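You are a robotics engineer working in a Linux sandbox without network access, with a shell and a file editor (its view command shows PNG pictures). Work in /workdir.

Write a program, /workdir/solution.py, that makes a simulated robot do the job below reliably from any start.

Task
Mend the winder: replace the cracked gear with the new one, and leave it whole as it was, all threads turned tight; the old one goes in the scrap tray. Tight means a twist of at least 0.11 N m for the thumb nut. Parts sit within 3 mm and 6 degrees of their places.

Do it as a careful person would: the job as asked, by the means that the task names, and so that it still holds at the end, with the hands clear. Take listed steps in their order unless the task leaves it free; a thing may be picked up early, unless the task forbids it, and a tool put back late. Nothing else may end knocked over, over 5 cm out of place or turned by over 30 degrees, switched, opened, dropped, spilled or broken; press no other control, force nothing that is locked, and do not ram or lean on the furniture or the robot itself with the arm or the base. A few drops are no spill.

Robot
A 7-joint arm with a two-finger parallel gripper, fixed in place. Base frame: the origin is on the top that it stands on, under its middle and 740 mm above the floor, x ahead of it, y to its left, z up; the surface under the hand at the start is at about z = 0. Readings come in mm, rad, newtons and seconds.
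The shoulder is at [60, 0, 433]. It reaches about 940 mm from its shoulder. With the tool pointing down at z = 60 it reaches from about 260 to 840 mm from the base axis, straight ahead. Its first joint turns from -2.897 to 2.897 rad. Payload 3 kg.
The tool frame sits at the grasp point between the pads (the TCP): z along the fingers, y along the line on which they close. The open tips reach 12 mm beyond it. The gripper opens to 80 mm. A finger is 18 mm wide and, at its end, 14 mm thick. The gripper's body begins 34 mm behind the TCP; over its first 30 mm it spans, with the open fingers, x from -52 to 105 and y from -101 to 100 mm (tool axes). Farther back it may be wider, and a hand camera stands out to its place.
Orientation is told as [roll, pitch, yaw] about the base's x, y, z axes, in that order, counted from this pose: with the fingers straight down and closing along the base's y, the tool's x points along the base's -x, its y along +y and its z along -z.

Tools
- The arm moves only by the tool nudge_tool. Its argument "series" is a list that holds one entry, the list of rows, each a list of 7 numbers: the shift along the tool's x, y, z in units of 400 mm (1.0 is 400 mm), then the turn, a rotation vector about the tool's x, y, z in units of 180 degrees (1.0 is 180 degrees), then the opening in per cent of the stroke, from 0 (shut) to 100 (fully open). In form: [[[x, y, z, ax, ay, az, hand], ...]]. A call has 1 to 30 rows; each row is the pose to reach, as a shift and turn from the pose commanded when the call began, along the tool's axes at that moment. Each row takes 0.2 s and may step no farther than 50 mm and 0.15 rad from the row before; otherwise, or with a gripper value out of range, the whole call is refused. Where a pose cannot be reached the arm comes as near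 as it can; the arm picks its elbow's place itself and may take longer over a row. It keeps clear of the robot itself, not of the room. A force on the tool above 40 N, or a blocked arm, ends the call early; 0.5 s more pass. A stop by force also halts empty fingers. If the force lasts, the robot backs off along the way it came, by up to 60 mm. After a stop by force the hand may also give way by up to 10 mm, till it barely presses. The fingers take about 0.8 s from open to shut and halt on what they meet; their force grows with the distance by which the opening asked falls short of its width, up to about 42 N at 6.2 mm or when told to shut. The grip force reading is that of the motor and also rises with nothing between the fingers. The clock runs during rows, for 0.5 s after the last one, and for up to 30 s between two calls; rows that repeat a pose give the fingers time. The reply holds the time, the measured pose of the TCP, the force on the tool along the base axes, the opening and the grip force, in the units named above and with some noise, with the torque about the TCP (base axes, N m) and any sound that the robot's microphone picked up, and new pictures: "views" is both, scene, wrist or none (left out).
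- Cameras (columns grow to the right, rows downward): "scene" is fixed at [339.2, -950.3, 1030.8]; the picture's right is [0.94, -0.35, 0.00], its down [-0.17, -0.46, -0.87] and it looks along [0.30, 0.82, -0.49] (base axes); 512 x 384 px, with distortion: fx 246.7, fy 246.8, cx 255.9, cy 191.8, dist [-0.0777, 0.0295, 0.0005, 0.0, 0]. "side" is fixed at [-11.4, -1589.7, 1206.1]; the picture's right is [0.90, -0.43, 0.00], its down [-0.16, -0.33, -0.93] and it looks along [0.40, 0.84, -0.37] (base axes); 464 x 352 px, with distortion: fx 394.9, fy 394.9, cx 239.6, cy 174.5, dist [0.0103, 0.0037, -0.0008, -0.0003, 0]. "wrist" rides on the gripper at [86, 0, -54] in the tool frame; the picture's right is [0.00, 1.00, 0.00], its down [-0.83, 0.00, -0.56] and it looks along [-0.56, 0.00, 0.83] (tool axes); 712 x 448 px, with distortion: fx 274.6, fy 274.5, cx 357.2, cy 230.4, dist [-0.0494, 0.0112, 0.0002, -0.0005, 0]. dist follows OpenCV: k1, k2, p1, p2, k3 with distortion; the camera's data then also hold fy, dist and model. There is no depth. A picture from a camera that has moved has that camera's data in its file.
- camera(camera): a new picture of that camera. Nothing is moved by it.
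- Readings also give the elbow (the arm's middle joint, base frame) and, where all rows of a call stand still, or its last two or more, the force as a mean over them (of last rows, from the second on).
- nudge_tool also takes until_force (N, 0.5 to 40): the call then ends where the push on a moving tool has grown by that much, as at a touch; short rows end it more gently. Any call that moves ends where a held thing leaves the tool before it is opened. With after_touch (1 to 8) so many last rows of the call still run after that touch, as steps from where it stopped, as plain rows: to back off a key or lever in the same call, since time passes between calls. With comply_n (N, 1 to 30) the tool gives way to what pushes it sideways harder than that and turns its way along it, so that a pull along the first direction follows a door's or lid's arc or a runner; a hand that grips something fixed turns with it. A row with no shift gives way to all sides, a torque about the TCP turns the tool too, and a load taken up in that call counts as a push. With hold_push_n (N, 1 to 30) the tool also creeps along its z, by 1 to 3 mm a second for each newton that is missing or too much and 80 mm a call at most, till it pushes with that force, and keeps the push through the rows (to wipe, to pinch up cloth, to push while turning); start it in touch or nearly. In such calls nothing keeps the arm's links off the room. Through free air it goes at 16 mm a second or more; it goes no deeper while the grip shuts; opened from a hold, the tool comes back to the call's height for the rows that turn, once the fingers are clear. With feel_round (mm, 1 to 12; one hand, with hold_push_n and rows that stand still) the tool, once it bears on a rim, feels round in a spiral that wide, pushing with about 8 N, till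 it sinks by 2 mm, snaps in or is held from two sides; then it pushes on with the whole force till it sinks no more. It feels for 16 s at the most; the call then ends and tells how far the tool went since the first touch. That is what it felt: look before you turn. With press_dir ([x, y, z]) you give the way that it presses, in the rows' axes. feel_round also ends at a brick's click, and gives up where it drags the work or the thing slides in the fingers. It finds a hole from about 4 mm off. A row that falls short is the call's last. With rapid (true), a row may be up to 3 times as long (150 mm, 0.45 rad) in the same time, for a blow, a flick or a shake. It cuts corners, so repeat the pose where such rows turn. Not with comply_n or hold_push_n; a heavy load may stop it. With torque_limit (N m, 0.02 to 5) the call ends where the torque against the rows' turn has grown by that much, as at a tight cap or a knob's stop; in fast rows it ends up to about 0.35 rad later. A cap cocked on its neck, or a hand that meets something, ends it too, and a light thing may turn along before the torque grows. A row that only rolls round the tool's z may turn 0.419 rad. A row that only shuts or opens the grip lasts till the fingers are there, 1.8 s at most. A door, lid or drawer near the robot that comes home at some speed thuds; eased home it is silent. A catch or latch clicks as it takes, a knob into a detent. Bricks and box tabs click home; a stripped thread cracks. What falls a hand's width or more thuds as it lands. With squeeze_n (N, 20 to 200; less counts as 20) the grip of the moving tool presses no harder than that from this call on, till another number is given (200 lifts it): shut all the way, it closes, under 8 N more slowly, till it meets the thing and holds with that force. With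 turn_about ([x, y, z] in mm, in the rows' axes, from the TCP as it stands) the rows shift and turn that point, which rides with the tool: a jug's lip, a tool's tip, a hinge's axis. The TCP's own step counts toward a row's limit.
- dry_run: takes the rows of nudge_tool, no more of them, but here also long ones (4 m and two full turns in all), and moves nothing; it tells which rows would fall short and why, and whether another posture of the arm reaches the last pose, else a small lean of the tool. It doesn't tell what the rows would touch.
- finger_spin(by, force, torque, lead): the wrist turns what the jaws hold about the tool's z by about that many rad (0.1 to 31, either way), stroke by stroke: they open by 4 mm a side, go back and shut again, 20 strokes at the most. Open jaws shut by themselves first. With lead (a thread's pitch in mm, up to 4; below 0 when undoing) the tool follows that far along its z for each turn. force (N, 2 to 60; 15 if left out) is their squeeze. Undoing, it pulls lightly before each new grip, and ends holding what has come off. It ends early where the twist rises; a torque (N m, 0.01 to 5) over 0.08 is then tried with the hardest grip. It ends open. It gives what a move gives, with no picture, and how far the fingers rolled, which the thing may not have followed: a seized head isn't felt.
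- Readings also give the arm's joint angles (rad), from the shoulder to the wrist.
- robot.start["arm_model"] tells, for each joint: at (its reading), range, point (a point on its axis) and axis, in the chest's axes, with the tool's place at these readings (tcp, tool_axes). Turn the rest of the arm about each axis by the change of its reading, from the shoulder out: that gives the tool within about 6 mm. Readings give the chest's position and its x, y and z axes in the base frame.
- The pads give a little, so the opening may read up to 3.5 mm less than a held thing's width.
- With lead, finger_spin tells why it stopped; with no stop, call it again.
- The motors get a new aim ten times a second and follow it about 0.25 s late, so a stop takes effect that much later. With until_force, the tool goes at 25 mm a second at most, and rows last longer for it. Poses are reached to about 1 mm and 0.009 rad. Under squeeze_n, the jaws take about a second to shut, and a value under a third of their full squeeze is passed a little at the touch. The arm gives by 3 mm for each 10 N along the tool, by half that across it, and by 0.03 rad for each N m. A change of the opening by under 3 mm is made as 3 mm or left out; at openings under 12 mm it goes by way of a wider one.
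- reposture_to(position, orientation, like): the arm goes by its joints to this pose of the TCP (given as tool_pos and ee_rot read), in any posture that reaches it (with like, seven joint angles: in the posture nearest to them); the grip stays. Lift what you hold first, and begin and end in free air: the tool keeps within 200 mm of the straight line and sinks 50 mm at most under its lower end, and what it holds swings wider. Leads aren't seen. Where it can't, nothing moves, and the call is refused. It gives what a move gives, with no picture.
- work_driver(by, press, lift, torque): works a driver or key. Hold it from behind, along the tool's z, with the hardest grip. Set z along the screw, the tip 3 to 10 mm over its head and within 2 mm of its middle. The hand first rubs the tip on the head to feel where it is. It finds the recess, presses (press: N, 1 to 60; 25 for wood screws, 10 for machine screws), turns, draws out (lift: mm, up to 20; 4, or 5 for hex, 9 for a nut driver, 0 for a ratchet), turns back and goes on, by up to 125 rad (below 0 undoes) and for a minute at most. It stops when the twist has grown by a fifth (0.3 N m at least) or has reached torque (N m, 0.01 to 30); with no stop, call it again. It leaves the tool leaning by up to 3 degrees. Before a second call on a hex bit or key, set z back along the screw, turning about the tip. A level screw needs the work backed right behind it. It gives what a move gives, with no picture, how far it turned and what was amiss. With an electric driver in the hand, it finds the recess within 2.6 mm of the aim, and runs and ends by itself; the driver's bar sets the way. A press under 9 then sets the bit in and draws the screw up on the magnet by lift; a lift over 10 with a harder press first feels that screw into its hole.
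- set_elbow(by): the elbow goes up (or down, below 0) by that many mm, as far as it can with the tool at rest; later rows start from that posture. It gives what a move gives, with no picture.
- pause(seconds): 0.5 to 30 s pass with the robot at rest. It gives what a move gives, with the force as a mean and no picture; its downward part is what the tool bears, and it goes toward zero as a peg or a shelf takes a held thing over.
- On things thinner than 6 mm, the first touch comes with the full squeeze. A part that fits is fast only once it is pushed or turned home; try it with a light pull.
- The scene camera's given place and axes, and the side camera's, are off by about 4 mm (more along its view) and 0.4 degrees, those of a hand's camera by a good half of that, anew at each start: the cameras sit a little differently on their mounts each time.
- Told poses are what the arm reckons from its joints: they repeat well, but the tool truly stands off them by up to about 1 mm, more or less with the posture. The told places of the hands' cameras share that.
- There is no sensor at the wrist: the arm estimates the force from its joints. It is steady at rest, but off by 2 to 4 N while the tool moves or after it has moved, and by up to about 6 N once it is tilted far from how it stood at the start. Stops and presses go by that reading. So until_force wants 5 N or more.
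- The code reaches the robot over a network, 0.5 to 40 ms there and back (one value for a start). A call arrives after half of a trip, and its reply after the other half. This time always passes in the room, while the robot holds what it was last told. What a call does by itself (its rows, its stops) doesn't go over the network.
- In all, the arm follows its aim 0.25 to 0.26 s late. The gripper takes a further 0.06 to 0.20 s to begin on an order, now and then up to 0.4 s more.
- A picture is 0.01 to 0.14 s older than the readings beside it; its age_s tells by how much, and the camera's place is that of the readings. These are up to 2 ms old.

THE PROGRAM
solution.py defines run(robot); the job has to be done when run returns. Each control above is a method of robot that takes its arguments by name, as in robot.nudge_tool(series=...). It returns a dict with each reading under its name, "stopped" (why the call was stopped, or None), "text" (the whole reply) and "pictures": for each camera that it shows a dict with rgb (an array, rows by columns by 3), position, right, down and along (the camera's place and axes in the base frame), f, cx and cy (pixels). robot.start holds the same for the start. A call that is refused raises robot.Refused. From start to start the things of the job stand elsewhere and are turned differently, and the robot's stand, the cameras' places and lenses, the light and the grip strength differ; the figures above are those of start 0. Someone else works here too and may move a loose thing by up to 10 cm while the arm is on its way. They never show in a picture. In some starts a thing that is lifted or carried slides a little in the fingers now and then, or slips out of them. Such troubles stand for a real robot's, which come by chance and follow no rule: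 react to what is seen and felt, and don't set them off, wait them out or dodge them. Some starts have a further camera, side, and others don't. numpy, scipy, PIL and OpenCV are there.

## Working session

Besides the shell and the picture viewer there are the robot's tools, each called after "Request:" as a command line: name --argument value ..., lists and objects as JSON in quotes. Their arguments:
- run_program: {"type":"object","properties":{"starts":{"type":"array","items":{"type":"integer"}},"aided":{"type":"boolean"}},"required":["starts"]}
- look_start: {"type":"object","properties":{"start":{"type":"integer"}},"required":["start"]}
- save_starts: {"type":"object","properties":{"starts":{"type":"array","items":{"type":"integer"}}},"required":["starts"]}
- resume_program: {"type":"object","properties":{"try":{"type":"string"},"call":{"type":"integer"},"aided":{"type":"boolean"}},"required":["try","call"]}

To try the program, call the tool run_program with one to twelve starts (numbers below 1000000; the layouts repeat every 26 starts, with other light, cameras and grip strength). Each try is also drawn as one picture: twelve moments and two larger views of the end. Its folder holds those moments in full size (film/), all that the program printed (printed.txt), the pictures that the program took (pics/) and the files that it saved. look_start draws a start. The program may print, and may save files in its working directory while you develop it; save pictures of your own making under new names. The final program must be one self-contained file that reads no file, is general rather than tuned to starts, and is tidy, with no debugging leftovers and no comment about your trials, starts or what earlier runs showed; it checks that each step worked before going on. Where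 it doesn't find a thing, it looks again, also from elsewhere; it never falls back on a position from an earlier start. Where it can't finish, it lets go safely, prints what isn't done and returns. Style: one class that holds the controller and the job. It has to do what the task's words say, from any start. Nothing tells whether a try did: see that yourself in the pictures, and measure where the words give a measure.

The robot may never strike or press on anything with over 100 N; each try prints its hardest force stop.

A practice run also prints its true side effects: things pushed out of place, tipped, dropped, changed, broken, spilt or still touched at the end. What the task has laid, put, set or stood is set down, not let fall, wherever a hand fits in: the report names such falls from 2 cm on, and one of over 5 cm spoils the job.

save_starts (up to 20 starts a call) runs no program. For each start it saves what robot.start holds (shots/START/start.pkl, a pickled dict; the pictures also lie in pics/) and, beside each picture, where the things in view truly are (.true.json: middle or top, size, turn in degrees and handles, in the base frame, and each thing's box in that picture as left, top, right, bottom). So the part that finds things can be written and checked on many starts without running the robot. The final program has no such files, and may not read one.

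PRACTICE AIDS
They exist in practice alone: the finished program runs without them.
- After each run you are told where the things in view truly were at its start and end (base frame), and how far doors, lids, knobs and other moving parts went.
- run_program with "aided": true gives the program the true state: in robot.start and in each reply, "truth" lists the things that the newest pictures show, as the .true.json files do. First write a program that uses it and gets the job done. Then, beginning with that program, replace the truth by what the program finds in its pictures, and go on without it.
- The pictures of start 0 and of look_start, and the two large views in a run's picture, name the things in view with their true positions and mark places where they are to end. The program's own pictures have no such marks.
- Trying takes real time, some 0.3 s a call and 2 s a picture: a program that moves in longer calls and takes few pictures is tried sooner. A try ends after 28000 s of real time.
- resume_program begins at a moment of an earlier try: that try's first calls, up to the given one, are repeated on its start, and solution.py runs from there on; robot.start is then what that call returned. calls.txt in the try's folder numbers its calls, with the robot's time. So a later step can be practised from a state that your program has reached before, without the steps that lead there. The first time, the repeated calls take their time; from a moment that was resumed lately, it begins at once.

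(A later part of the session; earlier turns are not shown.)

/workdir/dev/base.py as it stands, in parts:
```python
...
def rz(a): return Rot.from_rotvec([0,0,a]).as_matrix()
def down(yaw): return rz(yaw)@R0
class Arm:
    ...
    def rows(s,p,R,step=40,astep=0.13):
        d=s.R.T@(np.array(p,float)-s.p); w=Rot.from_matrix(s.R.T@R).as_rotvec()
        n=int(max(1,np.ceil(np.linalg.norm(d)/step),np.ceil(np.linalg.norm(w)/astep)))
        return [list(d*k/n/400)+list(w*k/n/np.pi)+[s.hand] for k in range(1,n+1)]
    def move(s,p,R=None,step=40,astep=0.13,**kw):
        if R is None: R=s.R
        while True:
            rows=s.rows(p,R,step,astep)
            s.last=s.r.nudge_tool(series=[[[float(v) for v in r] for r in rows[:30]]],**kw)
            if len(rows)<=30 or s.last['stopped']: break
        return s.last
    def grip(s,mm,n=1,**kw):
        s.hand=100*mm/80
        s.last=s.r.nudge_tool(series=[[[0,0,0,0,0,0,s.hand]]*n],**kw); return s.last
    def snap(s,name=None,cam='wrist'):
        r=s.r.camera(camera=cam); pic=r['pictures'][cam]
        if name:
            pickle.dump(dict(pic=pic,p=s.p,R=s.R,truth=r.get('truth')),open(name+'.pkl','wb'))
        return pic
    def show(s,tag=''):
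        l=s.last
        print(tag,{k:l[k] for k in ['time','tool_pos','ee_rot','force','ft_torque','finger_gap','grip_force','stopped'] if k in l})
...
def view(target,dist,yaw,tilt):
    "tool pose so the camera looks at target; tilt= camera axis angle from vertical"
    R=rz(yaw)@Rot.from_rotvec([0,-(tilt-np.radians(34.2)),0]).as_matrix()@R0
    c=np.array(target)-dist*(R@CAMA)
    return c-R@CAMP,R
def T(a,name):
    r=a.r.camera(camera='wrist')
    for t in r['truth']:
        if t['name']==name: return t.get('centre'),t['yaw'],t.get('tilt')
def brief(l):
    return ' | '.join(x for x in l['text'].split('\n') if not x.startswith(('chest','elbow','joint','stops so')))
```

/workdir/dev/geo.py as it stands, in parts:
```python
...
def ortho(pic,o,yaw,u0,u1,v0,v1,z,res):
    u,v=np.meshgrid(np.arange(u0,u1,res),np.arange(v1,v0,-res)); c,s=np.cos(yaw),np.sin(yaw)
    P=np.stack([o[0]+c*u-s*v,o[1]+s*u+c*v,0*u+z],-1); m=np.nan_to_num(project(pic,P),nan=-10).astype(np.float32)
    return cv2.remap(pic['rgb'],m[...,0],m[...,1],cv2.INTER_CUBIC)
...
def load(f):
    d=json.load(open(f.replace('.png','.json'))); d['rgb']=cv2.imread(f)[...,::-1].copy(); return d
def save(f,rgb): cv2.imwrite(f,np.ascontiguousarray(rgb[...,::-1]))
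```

```bash
cd /workdir && cat >> dev/base.py <<'E'
def rel(a,rows,**kw):
    "rows: x,y,z mm, roll rad, gap mm"
    a.last=a.r.nudge_tool(series=[[[r[0]/400,r[1]/400,r[2]/400,0,0,r[3]/np.pi,r[4]/0.8] for r in rows]],**kw)
    a.hand=rows[-1][4]/0.8
    return a.last
E
cat dev/base.py > solution.py; cat >> solution.py <<'E'
def run(robot):
    a=Arm(robot); d=np.radians
    G=np.array([548,251,0.]); Y=d(45)
    a.hand=100*40/80
    z=87
    for k in range(30):
        for i in range(3):
            l=a.move([548,251,z],down(Y-d(45)))
            if k<3: print('   ',l['tool_pos'],l['ee_rot'])
        rel(a,[[0,0,0,0,0]],squeeze_n=25)
        S=d(90)
        l=rel(a,[[0,0,-0.25*i/4,-S*i/4,0] for i in range(1,5)]+[[0,0,-.25,-S,0]]*2); p0=a.p; f0=np.array(l['force']); t=l['ft_torque']
        l=rel(a,[[0,0,-3,0,0]]*3)
        print(k,l['time'],l['finger_gap'],l['grip_force'],f0,t,'dz',round((a.p-p0)[2],1),'df',np.round(l['force']-f0,1),T(a,'thumb nut'))
        if (a.p-p0)[2]>2.0 and l['force'][2]-f0[2]>-4: break
        rel(a,[[0,0,3,0,0],[0,0,3,0,40]])
        z+=0.25
    l=a.move(a.p+[0,0,6],step=2,until_force=8); print(brief(l),T(a,'thumb nut'))
    l=a.move(a.p+[0,0,20],step=5,until_force=8); print(brief(l),T(a,'thumb nut'))
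E
```

```text
(no output)
```

Request:
resume_program --try "runs/005_start0" --call 45 --aided true

```text
start 0: the program ran to its end; ended at 271 s after 91 calls; force stops 0; side effects: yw nut is still touched; picture: runs/007_start0/film.png
truly, at the start (base frame, mm): new gear middle [681.0, 446.0, 22.0], turned -62.0 degrees; bobbin middle [491.0, 194.0, 77.0], turned 45.0 degrees; crank middle [563.0, 266.0, 78.0], turned 45.0 degrees; thumb nut middle [548.0, 251.0, 76.0], turned 45.0 degrees; cracked gear middle [548.0, 251.0, 43.0], turned 45.0 degrees; scrap tray top [269.0, -141.0, 4.0], turned 45.0 degrees; leaflet middle [312.0, 340.0, 133.0], turned 34.0 degrees
truly, at the end (base frame, mm): new gear middle [681.0, 446.0, 22.0], turned -62.0 degrees; bobbin middle [491.0, 194.0, 77.0], turned 45.0 degrees; crank middle [564.0, 266.0, 78.0], turned 45.0 degrees; thumb nut middle [548.0, 250.0, 110.0], turned 112.0 degrees; cracked gear middle [548.0, 251.0, 43.0], turned 45.0 degrees; scrap tray top [269.0, -141.0, 4.0], turned 45.0 degrees; leaflet middle [312.0, 340.0, 133.0], turned 34.0 degrees
    [548.1, 251.5, 87.5] [0.0, 0.005, -0.007]
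    [547.6, 250.4, 86.5] [0.005, -0.005, 0.005]
    [547.8, 251.6, 87.5] [-0.003, -0.002, 0.005]
0 168.0 25.8 23.4 [ 1.2  0.  -1.3] [0.11, 0.12, 0.07] dz 0.0 df [ 3.6  3.  -5.3] ([548.0, 251.0, 79.0], -67.0, 0)
    [548.9, 251.9, 87.0] [0.003, 0.002, -0.004]
    [547.5, 250.6, 87.8] [-0.005, 0.005, 0.007]
    [547.7, 251.5, 86.6] [0.0, -0.007, -0.002]
1 178.0 25.5 25.3 [ 0.8  2.3 -0.5] [0.19, 0.03, 0.1] dz 0.0 df [ 2.7  1.3 -7.1] ([548.0, 251.0, 80.0], 22.0, 0)
    [547.5, 252.0, 86.9] [-0.002, -0.002, 0.004]
    [548.2, 250.6, 88.0] [-0.002, 0.0, -0.004]
    [548.2, 250.6, 87.9] [-0.004, 0.0, 0.005]
2 187.9 25.8 24.9 [1.5 1.4 0.7] [0.09, 0.05, 0.08] dz 0.0 df [ 2.9  1.6 -7.6] ([548.0, 251.0, 80.0], 113.0, 0)
3 198.0 25.5 24.7 [ 0.3  3.9 -0.4] [-0.06, -0.03, 0.12] dz 0.1 df [ 3.2  2.  -7.5] ([548.0, 251.0, 80.0], -158.0, 0)
4 208.2 25.8 25.0 [ 3.6  0.3 -1.2] [0.15, 0.28, 0.2] dz 0.1 df [ 4.2  0.6 -5.6] ([548.0, 251.0, 80.0], -67.0, 0)
5 218.1 25.5 25.2 [ 6.8  2.1 -0.3] [-0.04, 0.27, 0.03] dz 0.0 df [ 3.1  1.7 -9.1] ([548.0, 251.0, 81.0], 22.0, 0)
6 228.0 25.5 25.4 [-1.1  2.8  0.4] [0.11, -0.12, 0.04] dz 0.0 df [ 1.7  0.9 -4.9] ([548.0, 251.0, 81.0], 112.0, 0)
7 238.2 25.8 25.2 [ 2.1  2.1 -2.5] [0.0, 0.13, 0.1] dz 0.0 df [ 1.8  0.5 -4.8] ([548.0, 251.0, 81.0], -157.0, 0)
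8 248.3 25.5 25.1 [ 2.3  0.8 -0.1] [0.22, 0.13, 0.12] dz 0.0 df [ 3.   1.5 -7.6] ([548.0, 251.0, 81.0], -67.0, 0)
9 258.2 25.5 24.7 [ 0.9  1.7 -0.8] [0.11, -0.06, 0.04] dz 0.0 df [ 2.1  0.7 -5. ] ([548.0, 251.0, 82.0], 23.0, 0)
10 268.4 25.5 24.5 [ 0.9  0.3 -0.6] [0.16, 0.02, -0.01] dz 2.1 df [-0.1 -2.5 -1.1] ([547.0, 250.0, 84.0], 112.0, 1)
time: 269.5 | tool_pos: [547.8, 250.7, 98.4] | ee_rot: [-0.005, 0.004, 1.567] | force: [0.2, -2.5, -1.8] | ft_torque: [0.2, -0.05, 0.02] | finger_gap: 25.5 | grip_force: 25.2 ([548.0, 250.0, 90.0], 112.0, 1)
time: 270.9 | tool_pos: [547.7, 250.6, 118.6] | ee_rot: [-0.005, 0.004, 1.567] | force: [-0.1, -0.4, -2.3] | ft_torque: [0.1, 0.08, 0.03] | finger_gap: 25.5 | grip_force: 25.1 ([548.0, 250.0, 110.0], 112.0, 1)
```

```bash
cd /workdir && cat $(ls -d runs/* | tail -1)/printed.txt | head -16
```

```text
    [548.1, 251.5, 87.5] [0.0, 0.005, -0.007]
    [547.6, 250.4, 86.5] [0.005, -0.005, 0.005]
    [547.8, 251.6, 87.5] [-0.003, -0.002, 0.005]
0 168.0 25.8 23.4 [ 1.2  0.  -1.3] [0.11, 0.12, 0.07] dz 0.0 df [ 3.6  3.  -5.3] ([548.0, 251.0, 79.0], -67.0, 0)
    [548.9, 251.9, 87.0] [0.003, 0.002, -0.004]
    [547.5, 250.6, 87.8] [-0.005, 0.005, 0.007]
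    [547.7, 251.5, 86.6] [0.0, -0.007, -0.002]
1 178.0 25.5 25.3 [ 0.8  2.3 -0.5] [0.19, 0.03, 0.1] dz 0.0 df [ 2.7  1.3 -7.1] ([548.0, 251.0, 80.0], 22.0, 0)
    [547.5, 252.0, 86.9] [-0.002, -0.002, 0.004]
    [548.2, 250.6, 88.0] [-0.002, 0.0, -0.004]
    [548.2, 250.6, 87.9] [-0.004, 0.0, 0.005]
2 187.9 25.8 24.9 [1.5 1.4 0.7] [0.09, 0.05, 0.08] dz 0.0 df [ 2.9  1.6 -7.6] ([548.0, 251.0, 80.0], 113.0, 0)
3 198.0 25.5 24.7 [ 0.3  3.9 -0.4] [-0.06, -0.03, 0.12] dz 0.1 df [ 3.2  2.  -7.5] ([548.0, 251.0, 80.0], -158.0, 0)
4 208.2 25.8 25.0 [ 3.6  0.3 -1.2] [0.15, 0.28, 0.2] dz 0.1 df [ 4.2  0.6 -5.6] ([548.0, 251.0, 80.0], -67.0, 0)
5 218.1 25.5 25.2 [ 6.8  2.1 -0.3] [-0.04, 0.27, 0.03] dz 0.0 df [ 3.1  1.7 -9.1] ([548.0, 251.0, 81.0], 22.0, 0)
6 228.0 25.5 25.4 [-1.1  2.8  0.4] [0.11, -0.12, 0.04] dz 0.0 df [ 1.7  0.9 -4.9] ([548.0, 251.0, 81.0], 112.0, 0)
```

```bash
cd /workdir && cat dev/base.py > solution.py; cat >> solution.py <<'E'
def run(robot):
    a=Arm(robot); d=np.radians
    G=np.array([548,251,0.]); Y=d(45); a.hand=0
    W=lambda u,v,z: G+rz(Y)@np.array([u,v,z])
    D=down(Y)
    def put(u,v,z,name):
        a.move(W(u,v,max(a.p[2],z+20)),D); a.move(W(u,v,z+5),D,step=25)
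        l=a.move(W(u,v,z-6),D,step=1,until_force=5); print('put',brief(l))
        a.grip(50); a.move(W(u,v,z+60),D); print(name,T(a,name)); a.snap('tab_'+name[:3])
    a.move(W(0,0,150)); a.move(W(0,0,150),D); a.snap('hand_nut')
    put(80,-150,16,'thumb nut')
    a.move(W(80,-150,160),D); a.move(W(0,0,150),D); a.snap('nonut')
    a.grip(36); a.move(W(42,0,130),D); a.move(W(42,0,92),D,step=15); a.snap('precrank')
    l=a.grip(0,squeeze_n=30); print(brief(l)); a.snap('crank0')
    l=a.move(W(42,0,125),D,step=2,until_force=10); print(brief(l),T(a,'crank')); a.snap('hand_crank')
    a.move(W(42,0,150),D); put(0,-150,37,'crank')
    a.move(W(0,-150,190),D); a.grip(60); a.move(W(-81,0,190),D);  a.move(W(-81,0,116),D,step=15)
    l=a.grip(0,squeeze_n=30); print(brief(l)); a.snap('bob0')
    l=a.move(W(-81,0,190),D,step=3,until_force=15); print(brief(l),T(a,'bobbin')); a.snap('hand_bob')
    put(-220,-150,95,'bobbin')
    a.move(W(-220,-150,170),D); a.move(W(0,0,140),D); a.snap('nobob')
    a.move(W(0,0,47),D,step=15)
    l=a.grip(0,squeeze_n=40); print(brief(l)); a.snap('gear0')
    l=a.move(W(0,0,115),D,step=3,until_force=15); print(brief(l),T(a,'cracked gear')); a.snap('hand_gear')
    a.move(W(0,0,190),D); a.move(W(-475,-80,190),D)
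    put(-475,-80,30,'cracked gear')
    a.move(W(-475,-80,220),D); a.move(W(-40,0,220),D); a.grip(80)
    for i,(yaw,tilt,dist) in enumerate([(90,34,150),(90,62,150),(0,34,170),(90,0,170)]):
        p,R=view(W(-40,0,45),dist,Y+d(yaw),d(tilt)); a.move(p+[0,0,50],R); a.move(p,R); a.show(); a.snap(f'bare{i}'); a.move(p+[0,0,50],R)
    a.move(W(-40,0,220),D)
    for i,(tg,yaw,tilt,dist) in enumerate([(W(-220,-150,30),-90,70,230),(W(20,-150,10),-90,65,180),(W(20,-150,10),-90,5,180)]):
        p,R=view(tg,dist,Y+d(yaw),d(tilt)); a.move([p[0],p[1],220],R); a.move(p,R); a.show(); a.snap(f'part{i}'); a.move([p[0],p[1],220],R)
E
python3 - <<'E'
import sys; sys.path.insert(0,'/workdir/dev')
from base import *
for t,d in [(70,230),(65,180),(5,180)]: print(view([0,0,10],d,np.radians(-90),np.radians(t))[0])
E
```

```text
[-2.54844944e-14  1.14771959e+02  9.52204967e+01]
[-1.36773238e-14  6.15971905e+01  8.37585053e+01]
[ 7.34482344e-15 -3.30781441e+01  1.00223984e+02]
```

```bash
cd /workdir && sed -i 's/,-90,70,230)/,90,70,230)/; s/,-90,65,180)/,90,65,180)/; s/,-90,5,180)/,90,5,180)/' solution.py
```

```text
(no output)
```

Request:
resume_program --try "runs/007_start0" --call 91 --aided true

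```text
start 0: the program ran to its end; ended at 318 s after 96 calls; force stops 2, the hardest at 74 N; side effects: none; picture: runs/008_start0/film.png
truly, at the start (base frame, mm): new gear middle [681.0, 446.0, 22.0], turned -62.0 degrees; bobbin middle [491.0, 194.0, 77.0], turned 45.0 degrees; crank middle [563.0, 266.0, 78.0], turned 45.0 degrees; thumb nut middle [548.0, 251.0, 76.0], turned 45.0 degrees; cracked gear middle [548.0, 251.0, 43.0], turned 45.0 degrees; scrap tray top [269.0, -141.0, 4.0], turned 45.0 degrees; leaflet middle [312.0, 340.0, 133.0], turned 34.0 degrees
truly, at the end (base frame, mm): new gear middle [681.0, 446.0, 22.0], turned -62.0 degrees; bobbin middle [498.0, -13.0, 56.0], turned 48.0 degrees; crank middle [563.0, 269.0, 77.0], turned 46.0 degrees; thumb nut middle [548.0, 251.0, 81.0], turned 24.0 degrees; cracked gear middle [548.0, 251.0, 43.0], turned 46.0 degrees; scrap tray top [269.0, -141.0, 4.0], turned 45.0 degrees; leaflet middle [312.0, 340.0, 133.0], turned 34.0 degrees; scrap tray middle [269.0, -141.0, 11.0], turned 45.0 degrees
orce: [1.9, -1.5, 0.5] | ft_torque: [0.22, 0.11, 0.06] | finger_gap: 31.6 | grip_force: 23.4 | stopped in row 6: the force on the tool changed by as much as was asked; the commanded pose now lies on the row's line, as far along as the tool got
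bobbin ([498.0, -13.0, 56.0], 48.0, 0)
time: 277.0 | tool_pos: [548.2, 251.6, 55.9] | ee_rot: [-0.003, -0.006, 0.787] | force: [-0.1, -0.1, 0.3] | mean force: [0.72, -0.97, 0.23] | ft_torque: [0.19, 0.19, 0.12] | finger_gap: 29.9 | grip_force: 41.8
time: 278.4 | tool_pos: [548.4, 251.7, 57.4] | ee_rot: [-0.003, -0.005, 0.785] | force: [-0.1, -0.8, -1.6] | ft_torque: [0.17, 0.11, 0.05] | finger_gap: 29.9 | grip_force: 42.0 | stopped in row 4: the force on the tool changed by as much as was asked; the commanded pose now lies on the row's line, as far along as the tool got ([548.0, 251.0, 43.0], 45.0, 0)
put time: 289.3 | tool_pos: [269.4, -141.1, 24.3] | ee_rot: [0.004, 0.002, 0.785] | force: [1.1, -1.2, 1.6] | ft_torque: [0.13, 0.06, 0.1] | finger_gap: 0.0 | grip_force: 32.4
cracked gear ([548.0, 251.0, 43.0], 46.0, 0)
 {'time': 301.1, 'tool_pos': [445.4, 118.8, 195.1], 'ee_rot': [-0.019, -0.018, 1.212], 'force': [0.9, -1.0, -0.1], 'ft_torque': [0.08, -0.01, 0.09], 'finger_gap': 79.6, 'grip_force': 0.1, 'stopped': None}
 {'time': 303.3, 'tool_pos': [455.6, 133.0, 183.1], 'ee_rot': [-0.019, -0.073, 1.379], 'force': [0.3, -0.7, 0.0], 'ft_torque': [0.14, -0.04, 0.03], 'finger_gap': 79.6, 'grip_force': 0.1, 'stopped': None}
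 {'time': 305.9, 'tool_pos': [481.7, 170.4, 170.3], 'ee_rot': [-0.016, -0.058, 1.131], 'force': [0.9, -0.3, -1.5], 'ft_torque': [0.01, 0.05, 0.1], 'finger_gap': 79.6, 'grip_force': 0.1, 'stopped': None}
 {'time': 308.3, 'tool_pos': [481.2, 183.8, 163.7], 'ee_rot': [-0.079, 0.009, 1.258], 'force': [1.9, -1.1, 0.4], 'ft_torque': [0.07, 0.16, 0.04], 'finger_gap': 79.6, 'grip_force': 0.0, 'stopped': None}
 {'time': 312.1, 'tool_pos': [492.3, 148.3, 162.4], 'ee_rot': [-0.063, -0.063, 1.43], 'force': [2.1, 0.0, -1.6], 'ft_torque': [-0.02, 0.07, 0.08], 'finger_gap': 79.6, 'grip_force': 0.1, 'stopped': None}
 {'time': 315.1, 'tool_pos': [497.6, 138.6, 160.6], 'ee_rot': [-0.071, -0.094, 1.48], 'force': [-0.8, 0.4, -2.3], 'ft_torque': [0.0, -0.21, 0.06], 'finger_gap': 79.6, 'grip_force': 0.1, 'stopped': None}
 {'time': 317.3, 'tool_pos': [508.3, 142.5, 156.0], 'ee_rot': [-0.11, -0.058, 1.557], 'force': [-0.5, -0.9, -1.3], 'ft_torque': [0.09, -0.13, -0.02], 'finger_gap': 79.6, 'grip_force': 0.1, 'stopped': None}
```

```bash
cd /workdir && cat $(ls -d runs/* | tail -1)/printed.txt | head -14 | cut -c1-330; wc -l runs/007_start0/calls.txt
```

```text
put time: 227.4 | tool_pos: [711.0, 201.8, 13.0] | ee_rot: [-0.002, 0.0, 0.784] | force: [-1.3, -1.5, 1.4] | ft_torque: [0.18, -0.11, 0.13] | finger_gap: 0.0 | grip_force: 32.3 | stopped in row 11: the force on the tool changed by as much as was asked; the commanded pose now lies on the row's line, as far along as the tool got
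thumb nut None
time: 237.6 | tool_pos: [577.5, 280.2, 91.4] | ee_rot: [-0.003, 0.002, 0.789] | force: [0.8, -3.1, -0.1] | mean force: [1.01, -2.93, 0.0] | ft_torque: [0.31, 0.01, 0.07] | finger_gap: 17.3 | grip_force: 27.5
time: 240.1 | tool_pos: [574.9, 278.0, 102.9] | ee_rot: [-0.002, 0.003, 0.789] | force: [0.2, -2.1, -1.2] | ft_torque: [0.15, 0.18, 0.12] | finger_gap: 17.0 | grip_force: 26.0 | stopped in row 10: the force on the tool changed by as much as was asked; the commanded pose now lies on the row's line, as far along as the tool got ([
put time: 247.5 | tool_pos: [654.7, 145.0, 30.5] | ee_rot: [0.0, 0.0, 0.78] | force: [1.8, -2.0, -1.4] | ft_torque: [0.23, 0.14, 0.11] | finger_gap: 0.0 | grip_force: 32.3
crank ([566.0, 267.0, 77.0], 44.0, 11)
time: 257.0 | tool_pos: [491.3, 194.1, 115.3] | ee_rot: [0.003, 0.0, 0.778] | force: [0.2, -1.6, -1.0] | mean force: [0.06, -1.67, -0.93] | ft_torque: [0.14, 0.02, 0.06] | finger_gap: 32.0 | grip_force: 25.2
time: 262.5 | tool_pos: [490.9, 193.5, 190.6] | ee_rot: [0.002, 0.0, 0.787] | force: [1.4, -0.4, -2.4] | ft_torque: [0.06, 0.18, 0.03] | finger_gap: 32.0 | grip_force: 25.4 ([491.0, 193.0, 152.0], 45.0, 1)
put time: 268.9 | tool_pos: [499.1, -11.0, 97.2] | ee_rot: [-0.003, -0.002, 0.785] | force: [1.9, -1.5, 0.5] | ft_torque: [0.22, 0.11, 0.06] | finger_gap: 31.6 | grip_force: 23.4 | stopped in row 6: the force on the tool changed by as much as was asked; the commanded pose now lies on the row's line, as far along as the tool got
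bobbin ([498.0, -13.0, 56.0], 48.0, 0)
time: 277.0 | tool_pos: [548.2, 251.6, 55.9] | ee_rot: [-0.003, -0.006, 0.787] | force: [-0.1, -0.1, 0.3] | mean force: [0.72, -0.97, 0.23] | ft_torque: [0.19, 0.19, 0.12] | finger_gap: 29.9 | grip_force: 41.8
time: 278.4 | tool_pos: [548.4, 251.7, 57.4] | ee_rot: [-0.003, -0.005, 0.785] | force: [-0.1, -0.8, -1.6] | ft_torque: [0.17, 0.11, 0.05] | finger_gap: 29.9 | grip_force: 42.0 | stopped in row 4: the force on the tool changed by as much as was asked; the commanded pose now lies on the row's line, as far along as the tool got ([
put time: 289.3 | tool_pos: [269.4, -141.1, 24.3] | ee_rot: [0.004, 0.002, 0.785] | force: [1.1, -1.2, 1.6] | ft_torque: [0.13, 0.06, 0.1] | finger_gap: 0.0 | grip_force: 32.4
cracked gear ([548.0, 251.0, 43.0], 46.0, 0)
136 runs/007_start0/calls.txt
```

Request:
resume_program --try "runs/007_start0" --call 136 --aided true

```text
start 0: the program ran to its end; ended at 385 s after 96 calls; force stops 0; side effects: none; picture: runs/009_start0/film.png
truly, at the start (base frame, mm): new gear middle [681.0, 446.0, 22.0], turned -62.0 degrees; bobbin middle [491.0, 194.0, 77.0], turned 45.0 degrees; crank middle [563.0, 266.0, 78.0], turned 45.0 degrees; thumb nut middle [548.0, 251.0, 76.0], turned 45.0 degrees; cracked gear middle [548.0, 251.0, 43.0], turned 45.0 degrees; scrap tray top [269.0, -141.0, 4.0], turned 45.0 degrees; leaflet middle [312.0, 340.0, 133.0], turned 34.0 degrees
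truly, at the end (base frame, mm): new gear middle [681.0, 446.0, 22.0], turned -62.0 degrees; bobbin middle [499.0, -11.0, 56.0], turned 45.0 degrees; crank middle [640.0, 130.0, 23.0], turned 44.0 degrees; thumb nut middle [711.0, 201.0, 9.0], turned 68.0 degrees; cracked gear middle [269.0, -142.0, 26.0], turned 45.0 degrees; scrap tray top [269.0, -141.0, 4.0], turned 45.0 degrees; leaflet middle [301.0, 346.0, 133.0], turned 35.0 degrees
 10: the force on the tool changed by as much as was asked; the commanded pose now lies on the row's line, as far along as the tool got
bobbin ([499.0, -11.0, 56.0], 45.0, 0)
time: 326.8 | tool_pos: [547.4, 250.8, 47.3] | ee_rot: [0.005, 0.002, 0.787] | force: [-0.8, -2.0, 0.1] | mean force: [-0.41, -2.15, 0.56] | ft_torque: [0.23, -0.06, 0.13] | finger_gap: 29.9 | grip_force: 42.1
time: 332.0 | tool_pos: [547.9, 250.5, 114.4] | ee_rot: [-0.002, -0.002, 0.787] | force: [-0.6, 0.3, -1.4] | ft_torque: [0.01, -0.13, 0.06] | finger_gap: 29.9 | grip_force: 41.5 ([549.0, 251.0, 110.0], 45.0, 0)
put time: 342.5 | tool_pos: [268.3, -141.6, 29.2] | ee_rot: [0.003, 0.002, 0.783] | force: [-0.7, -0.3, -3.4] | ft_torque: [-0.03, -0.1, 0.12] | finger_gap: 29.9 | grip_force: 41.6 | stopped in row 8: the force on the tool changed by as much as was asked; the commanded pose now lies on the row's line, as far along as the tool got
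cracked gear ([269.0, -142.0, 26.0], 45.0, 0)
 {'time': 353.4, 'tool_pos': [518.2, 223.5, 115.1], 'ee_rot': [-0.003, -0.002, 2.359], 'force': [1.1, -3.1, -1.0], 'ft_torque': [0.3, 0.03, 0.09], 'finger_gap': 79.9, 'grip_force': 0.0, 'stopped': None}
 {'time': 356.7, 'tool_pos': [541.1, 199.7, 107.2], 'ee_rot': [-0.002, -0.489, 2.36], 'force': [0.0, -1.5, 0.9], 'ft_torque': [0.06, 0.03, 0.13], 'finger_gap': 79.9, 'grip_force': 0.1, 'stopped': None}
 {'time': 361.7, 'tool_pos': [513.6, 215.6, 131.6], 'ee_rot': [-0.004, 0.004, 0.789], 'force': [1.3, -1.5, 0.1], 'ft_torque': [0.11, 0.05, 0.09], 'finger_gap': 79.9, 'grip_force': 0.0, 'stopped': None}
 {'time': 366.5, 'tool_pos': [495.6, 247.9, 172.6], 'ee_rot': [-0.065, 0.523, 2.112], 'force': [-0.6, -1.1, -0.4], 'ft_torque': [0.15, -0.15, 0.01], 'finger_gap': 79.9, 'grip_force': 0.0, 'stopped': 'stopped in row 2: the arm was blocked (forearm on something outside); the commanded pose is now the measured one'}
 {'time': 374.7, 'tool_pos': [580.2, -92.1, 115.2], 'ee_rot': [0.0, -0.628, 2.355], 'force': [-0.3, -1.2, 1.3], 'ft_torque': [-0.06, -0.08, 0.15], 'finger_gap': 79.9, 'grip_force': 0.1, 'stopped': None}
 {'time': 379.1, 'tool_pos': [712.2, 115.1, 84.3], 'ee_rot': [0.0, -0.539, 2.354], 'force': [0.0, 0.0, 1.3], 'ft_torque': [-0.14, -0.12, 0.16], 'finger_gap': 79.9, 'grip_force': 0.0, 'stopped': None}
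 {'time': 384.2, 'tool_pos': [644.2, 183.0, 100.2], 'ee_rot': [0.0, 0.511, 2.361], 'force': [0.4, -0.1, -1.9], 'ft_torque': [0.05, -0.04, 0.08], 'finger_gap': 79.9, 'grip_force': 0.1, 'stopped': None}
```

```bash
cd /workdir && cat $(ls -d runs/* | tail -1)/printed.txt | head -8 | sed 's/; the commanded pose[^(]*//' | cut -c1-330
```

```text
put time: 278.8 | tool_pos: [710.9, 201.4, 17.8] | ee_rot: [0.0, 0.002, 0.79] | force: [0.0, -2.2, 1.5] | ft_torque: [0.15, 0.02, 0.12] | finger_gap: 25.5 | grip_force: 24.8 | stopped in row 7: the force on the tool changed by as much as was asked
thumb nut ([711.0, 201.0, 9.0], 68.0, 0)
time: 288.6 | tool_pos: [577.9, 280.3, 92.4] | ee_rot: [-0.002, 0.001, 0.782] | force: [0.5, -1.5, -1.2] | mean force: [0.6, -2.09, -1.18] | ft_torque: [0.18, 0.04, 0.13] | finger_gap: 17.0 | grip_force: 26.5
time: 292.6 | tool_pos: [577.9, 280.9, 124.9] | ee_rot: [0.002, -0.005, 0.791] | force: [1.5, -1.6, -3.4] | ft_torque: [0.21, 0.11, 0.1] | finger_gap: 17.0 | grip_force: 26.6 ([564.0, 267.0, 110.0], 44.0, 4)
put time: 297.9 | tool_pos: [654.6, 144.5, 40.5] | ee_rot: [0.002, 0.002, 0.785] | force: [0.5, -0.8, 1.4] | ft_torque: [0.08, 0.04, 0.06] | finger_gap: 17.0 | grip_force: 26.6 | stopped in row 5: the force on the tool changed by as much as was asked
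crank ([640.0, 130.0, 23.0], 44.0, 0)
time: 307.4 | tool_pos: [490.6, 194.3, 115.2] | ee_rot: [0.002, 0.003, 0.789] | force: [0.0, -0.5, -1.6] | mean force: [0.28, -0.64, -1.39] | ft_torque: [0.15, -0.05, 0.14] | finger_gap: 32.0 | grip_force: 25.7
time: 312.9 | tool_pos: [490.7, 193.6, 190.7] | ee_rot: [0.002, 0.003, 0.78] | force: [0.7, 0.5, -0.9] | ft_torque: [0.11, 0.04, 0.02] | finger_gap: 32.0 | grip_force: 25.7 ([491.0, 193.0, 152.0], 45.0, 0)
```

```bash
cd /workdir/dev && cat > pk.py <<'E'
import sys,pickle,cv2,numpy as np
# usage: pk.py out scale cols dir name[:box] ...
out=sys.argv[1]; sc=float(sys.argv[2]); cols=int(sys.argv[3]); D=sys.argv[4]; ims=[]
for a in sys.argv[5:]:
    f,*b=a.split(':'); im=pickle.load(open(f'{D}/{f}.pkl','rb'))['pic']['rgb'][...,::-1]
    if b:
        x0,y0,x1,y1=map(int,b[0].split(',')); im=im[y0:y1,x0:x1]
    ims.append(cv2.resize(im,None,fx=sc,fy=sc,interpolation=cv2.INTER_CUBIC if sc>=1 else cv2.INTER_AREA))
h=max(i.shape[0] for i in ims); w=max(i.shape[1] for i in ims); rows=-(-len(ims)//cols)
W=np.zeros((h*rows,w*cols,3),np.uint8)
for k,i in enumerate(ims): W[(k//cols)*h:(k//cols)*h+i.shape[0],(k%cols)*w:(k%cols)*w+i.shape[1]]=i
cv2.imwrite(out,W)
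E
B=180,40,540,420
python3 pk.py a.png 1.25 4 ../runs/009_start0 hand_nut:$B nonut:$B crank0:$B hand_crank:$B bob0:$B hand_bob:$B gear0:$B hand_gear:$B
python3 pk.py b.png 1.7 2 ../runs/009_start0 bare0:110,90,600,350 bare1:110,90,600,350 part0:110,110,600,370 part1:110,110,600,370
```

```text
(no output)
```

View /workdir/dev/a.png

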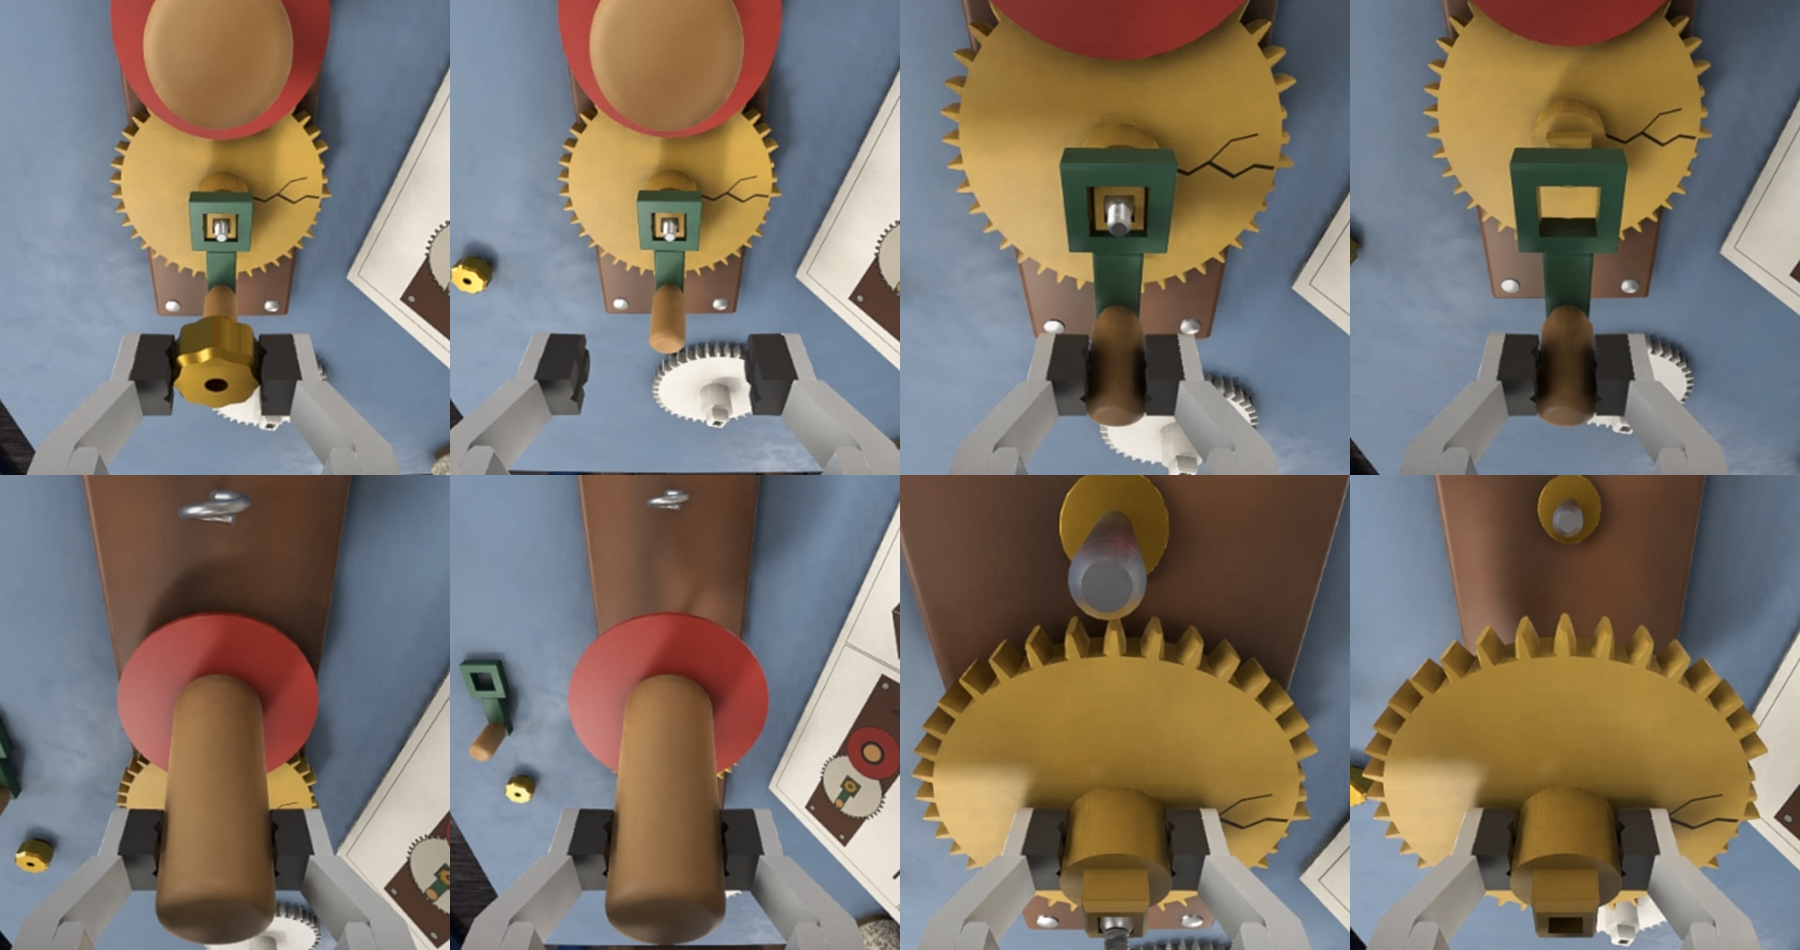

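View /workdir/dev/b.png

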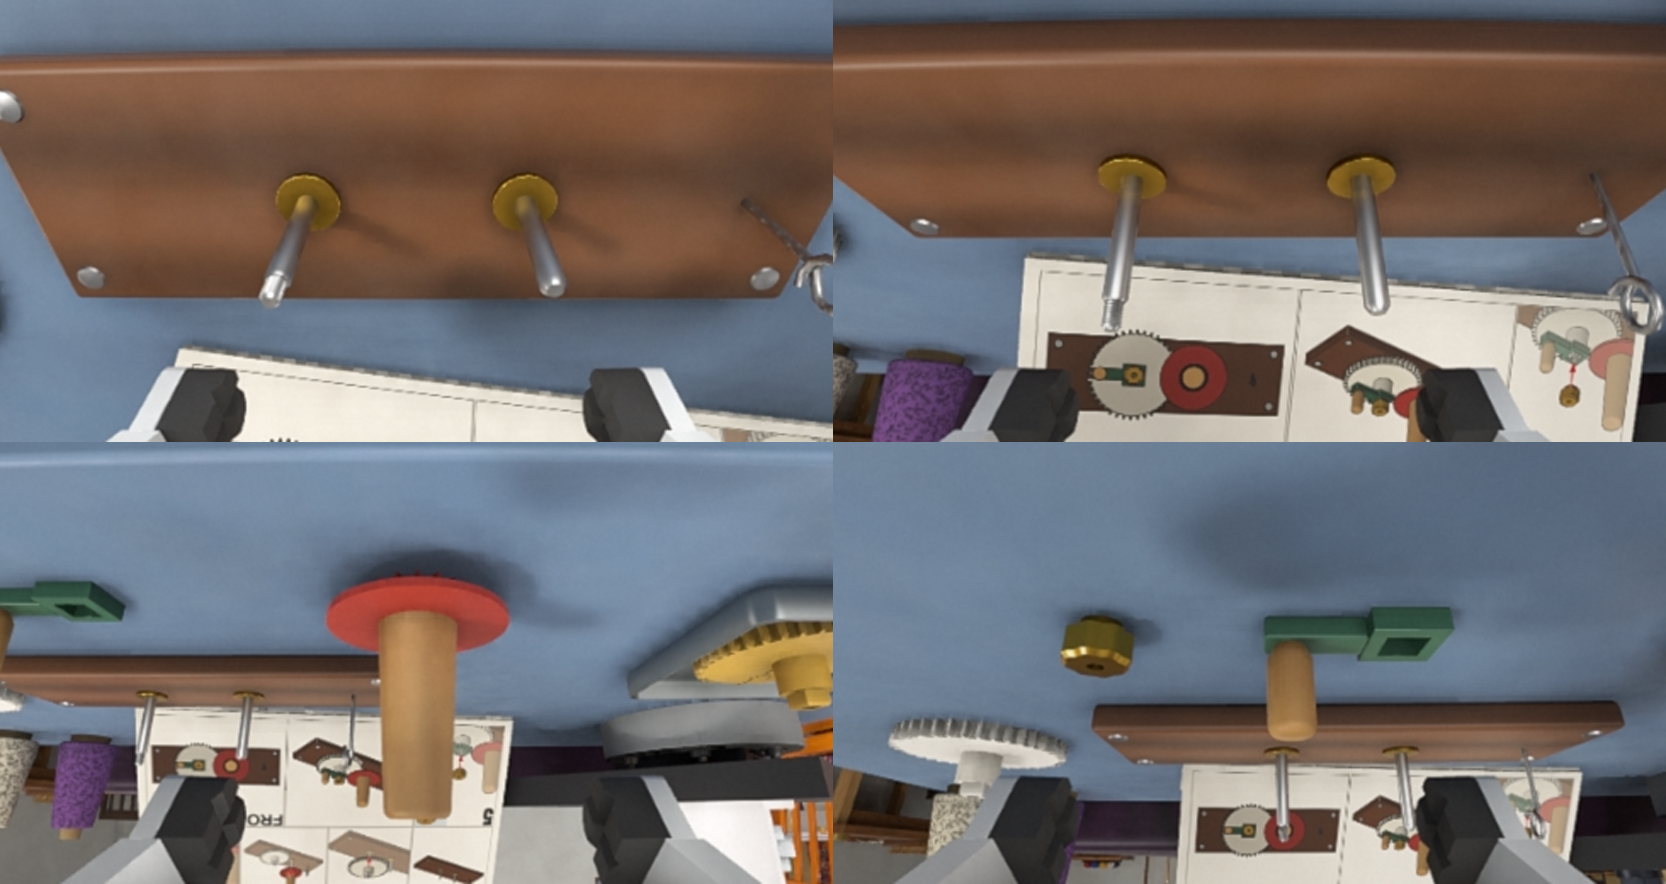

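```bash
cd /workdir/dev && cat > t.py <<'E'
from geo import *
L=lambda r,n: pickle.load(open(f'../runs/{r}_start0/{n}.pkl','rb'))['pic']
G=np.array([548.,251.]); Y=np.radians(45)
def grid(im,u0,v1,res,st):
    for u in range(-400,400,st):
        x=int(round((u-u0)/res))
        if 0<=x<im.shape[1]: cv2.line(im,(x,0),(x,im.shape[0]),(0,255,255),1); cv2.putText(im,str(u),(x+2,10),0,0.35,(255,255,255))
    for v in range(-400,400,st):
        y=int(round((v1-v)/res))
        if 0<=y<im.shape[0]: cv2.line(im,(0,y),(im.shape[1],y),(0,255,255),1); cv2.putText(im,str(v),(2,y-2),0,0.35,(255,255,255))
    return im
a=grid(ortho(L('009','bare0'),G,Y,-230,130,-70,70,20,0.25),-230,70,0.25,20)
b=grid(ortho(L('003','v1'),G,Y,-90,90,-70,70,31,0.25),-90,70,0.25,20)
c=grid(ortho(L('009','crank0'),G,Y,-30,60,-35,35,65,0.125),-30,35,0.125,10)
save('a.png',np.vstack([a,np.hstack([b,c])]))
E
python3 t.py
```

```text
(no output)
```

View /workdir/dev/a.png

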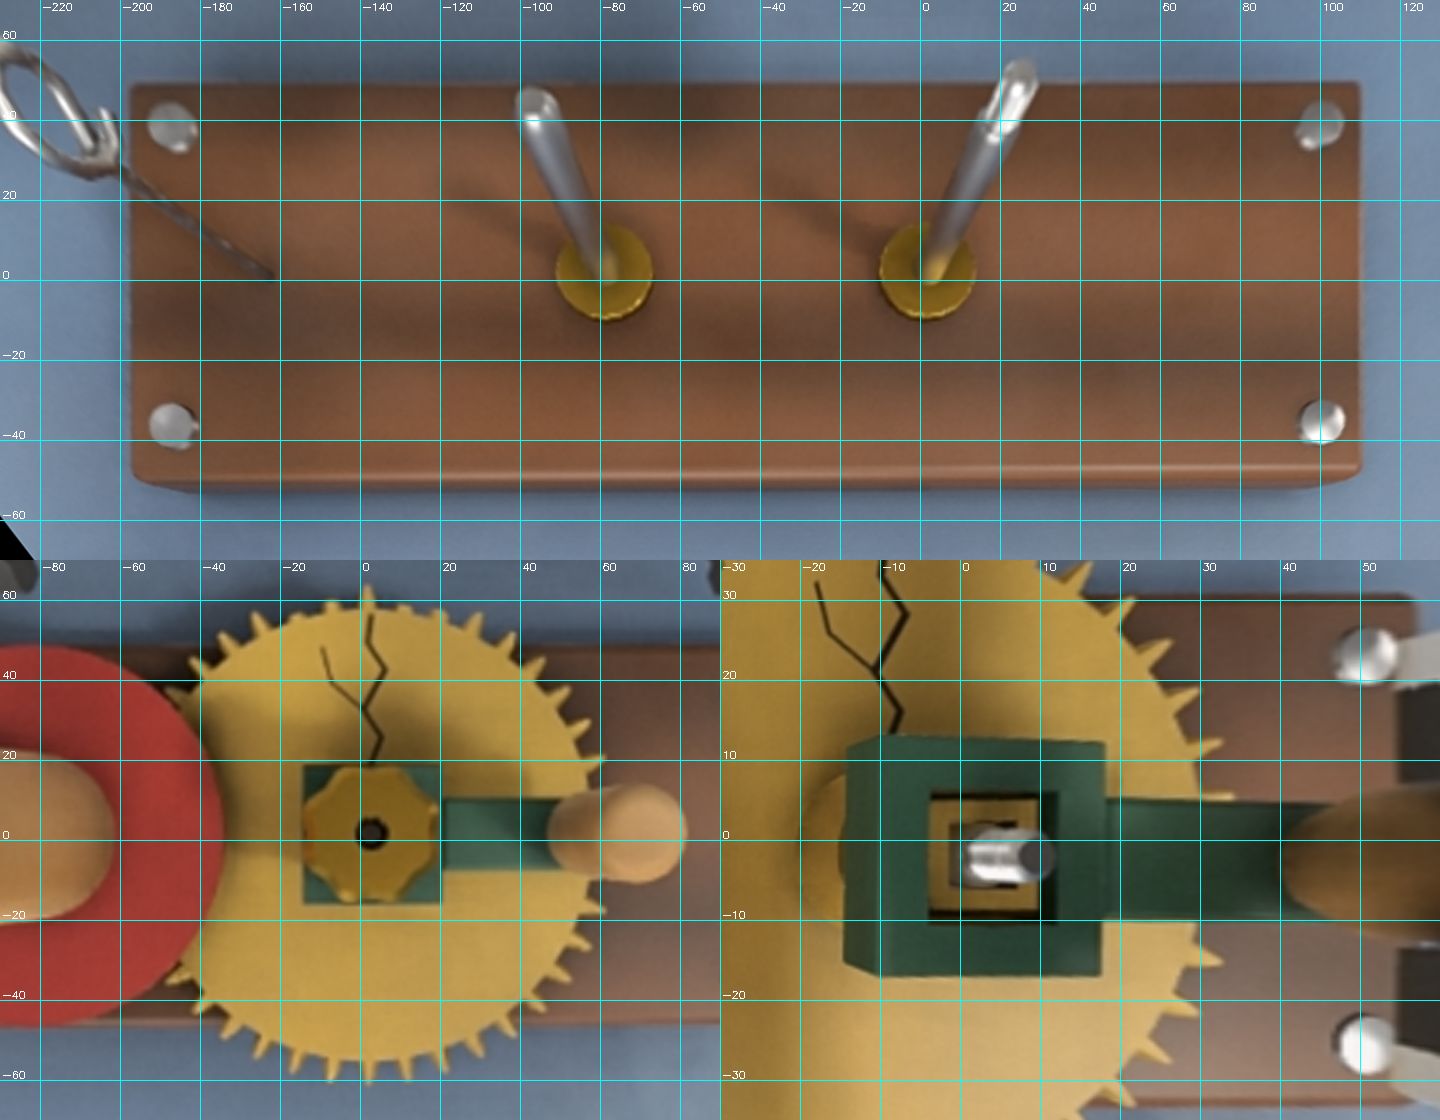

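```bash
cd /workdir/dev && python3 pk.py a.png 4 3 ../runs/009_start0 hand_gear:290,140,420,220 hand_gear:180,200,310,300 hand_nut:290,280,420,380 part1:230,195,360,295 part1:130,255,260,345 hand_gear:290,330,420,430
```

```text
(no output)
```

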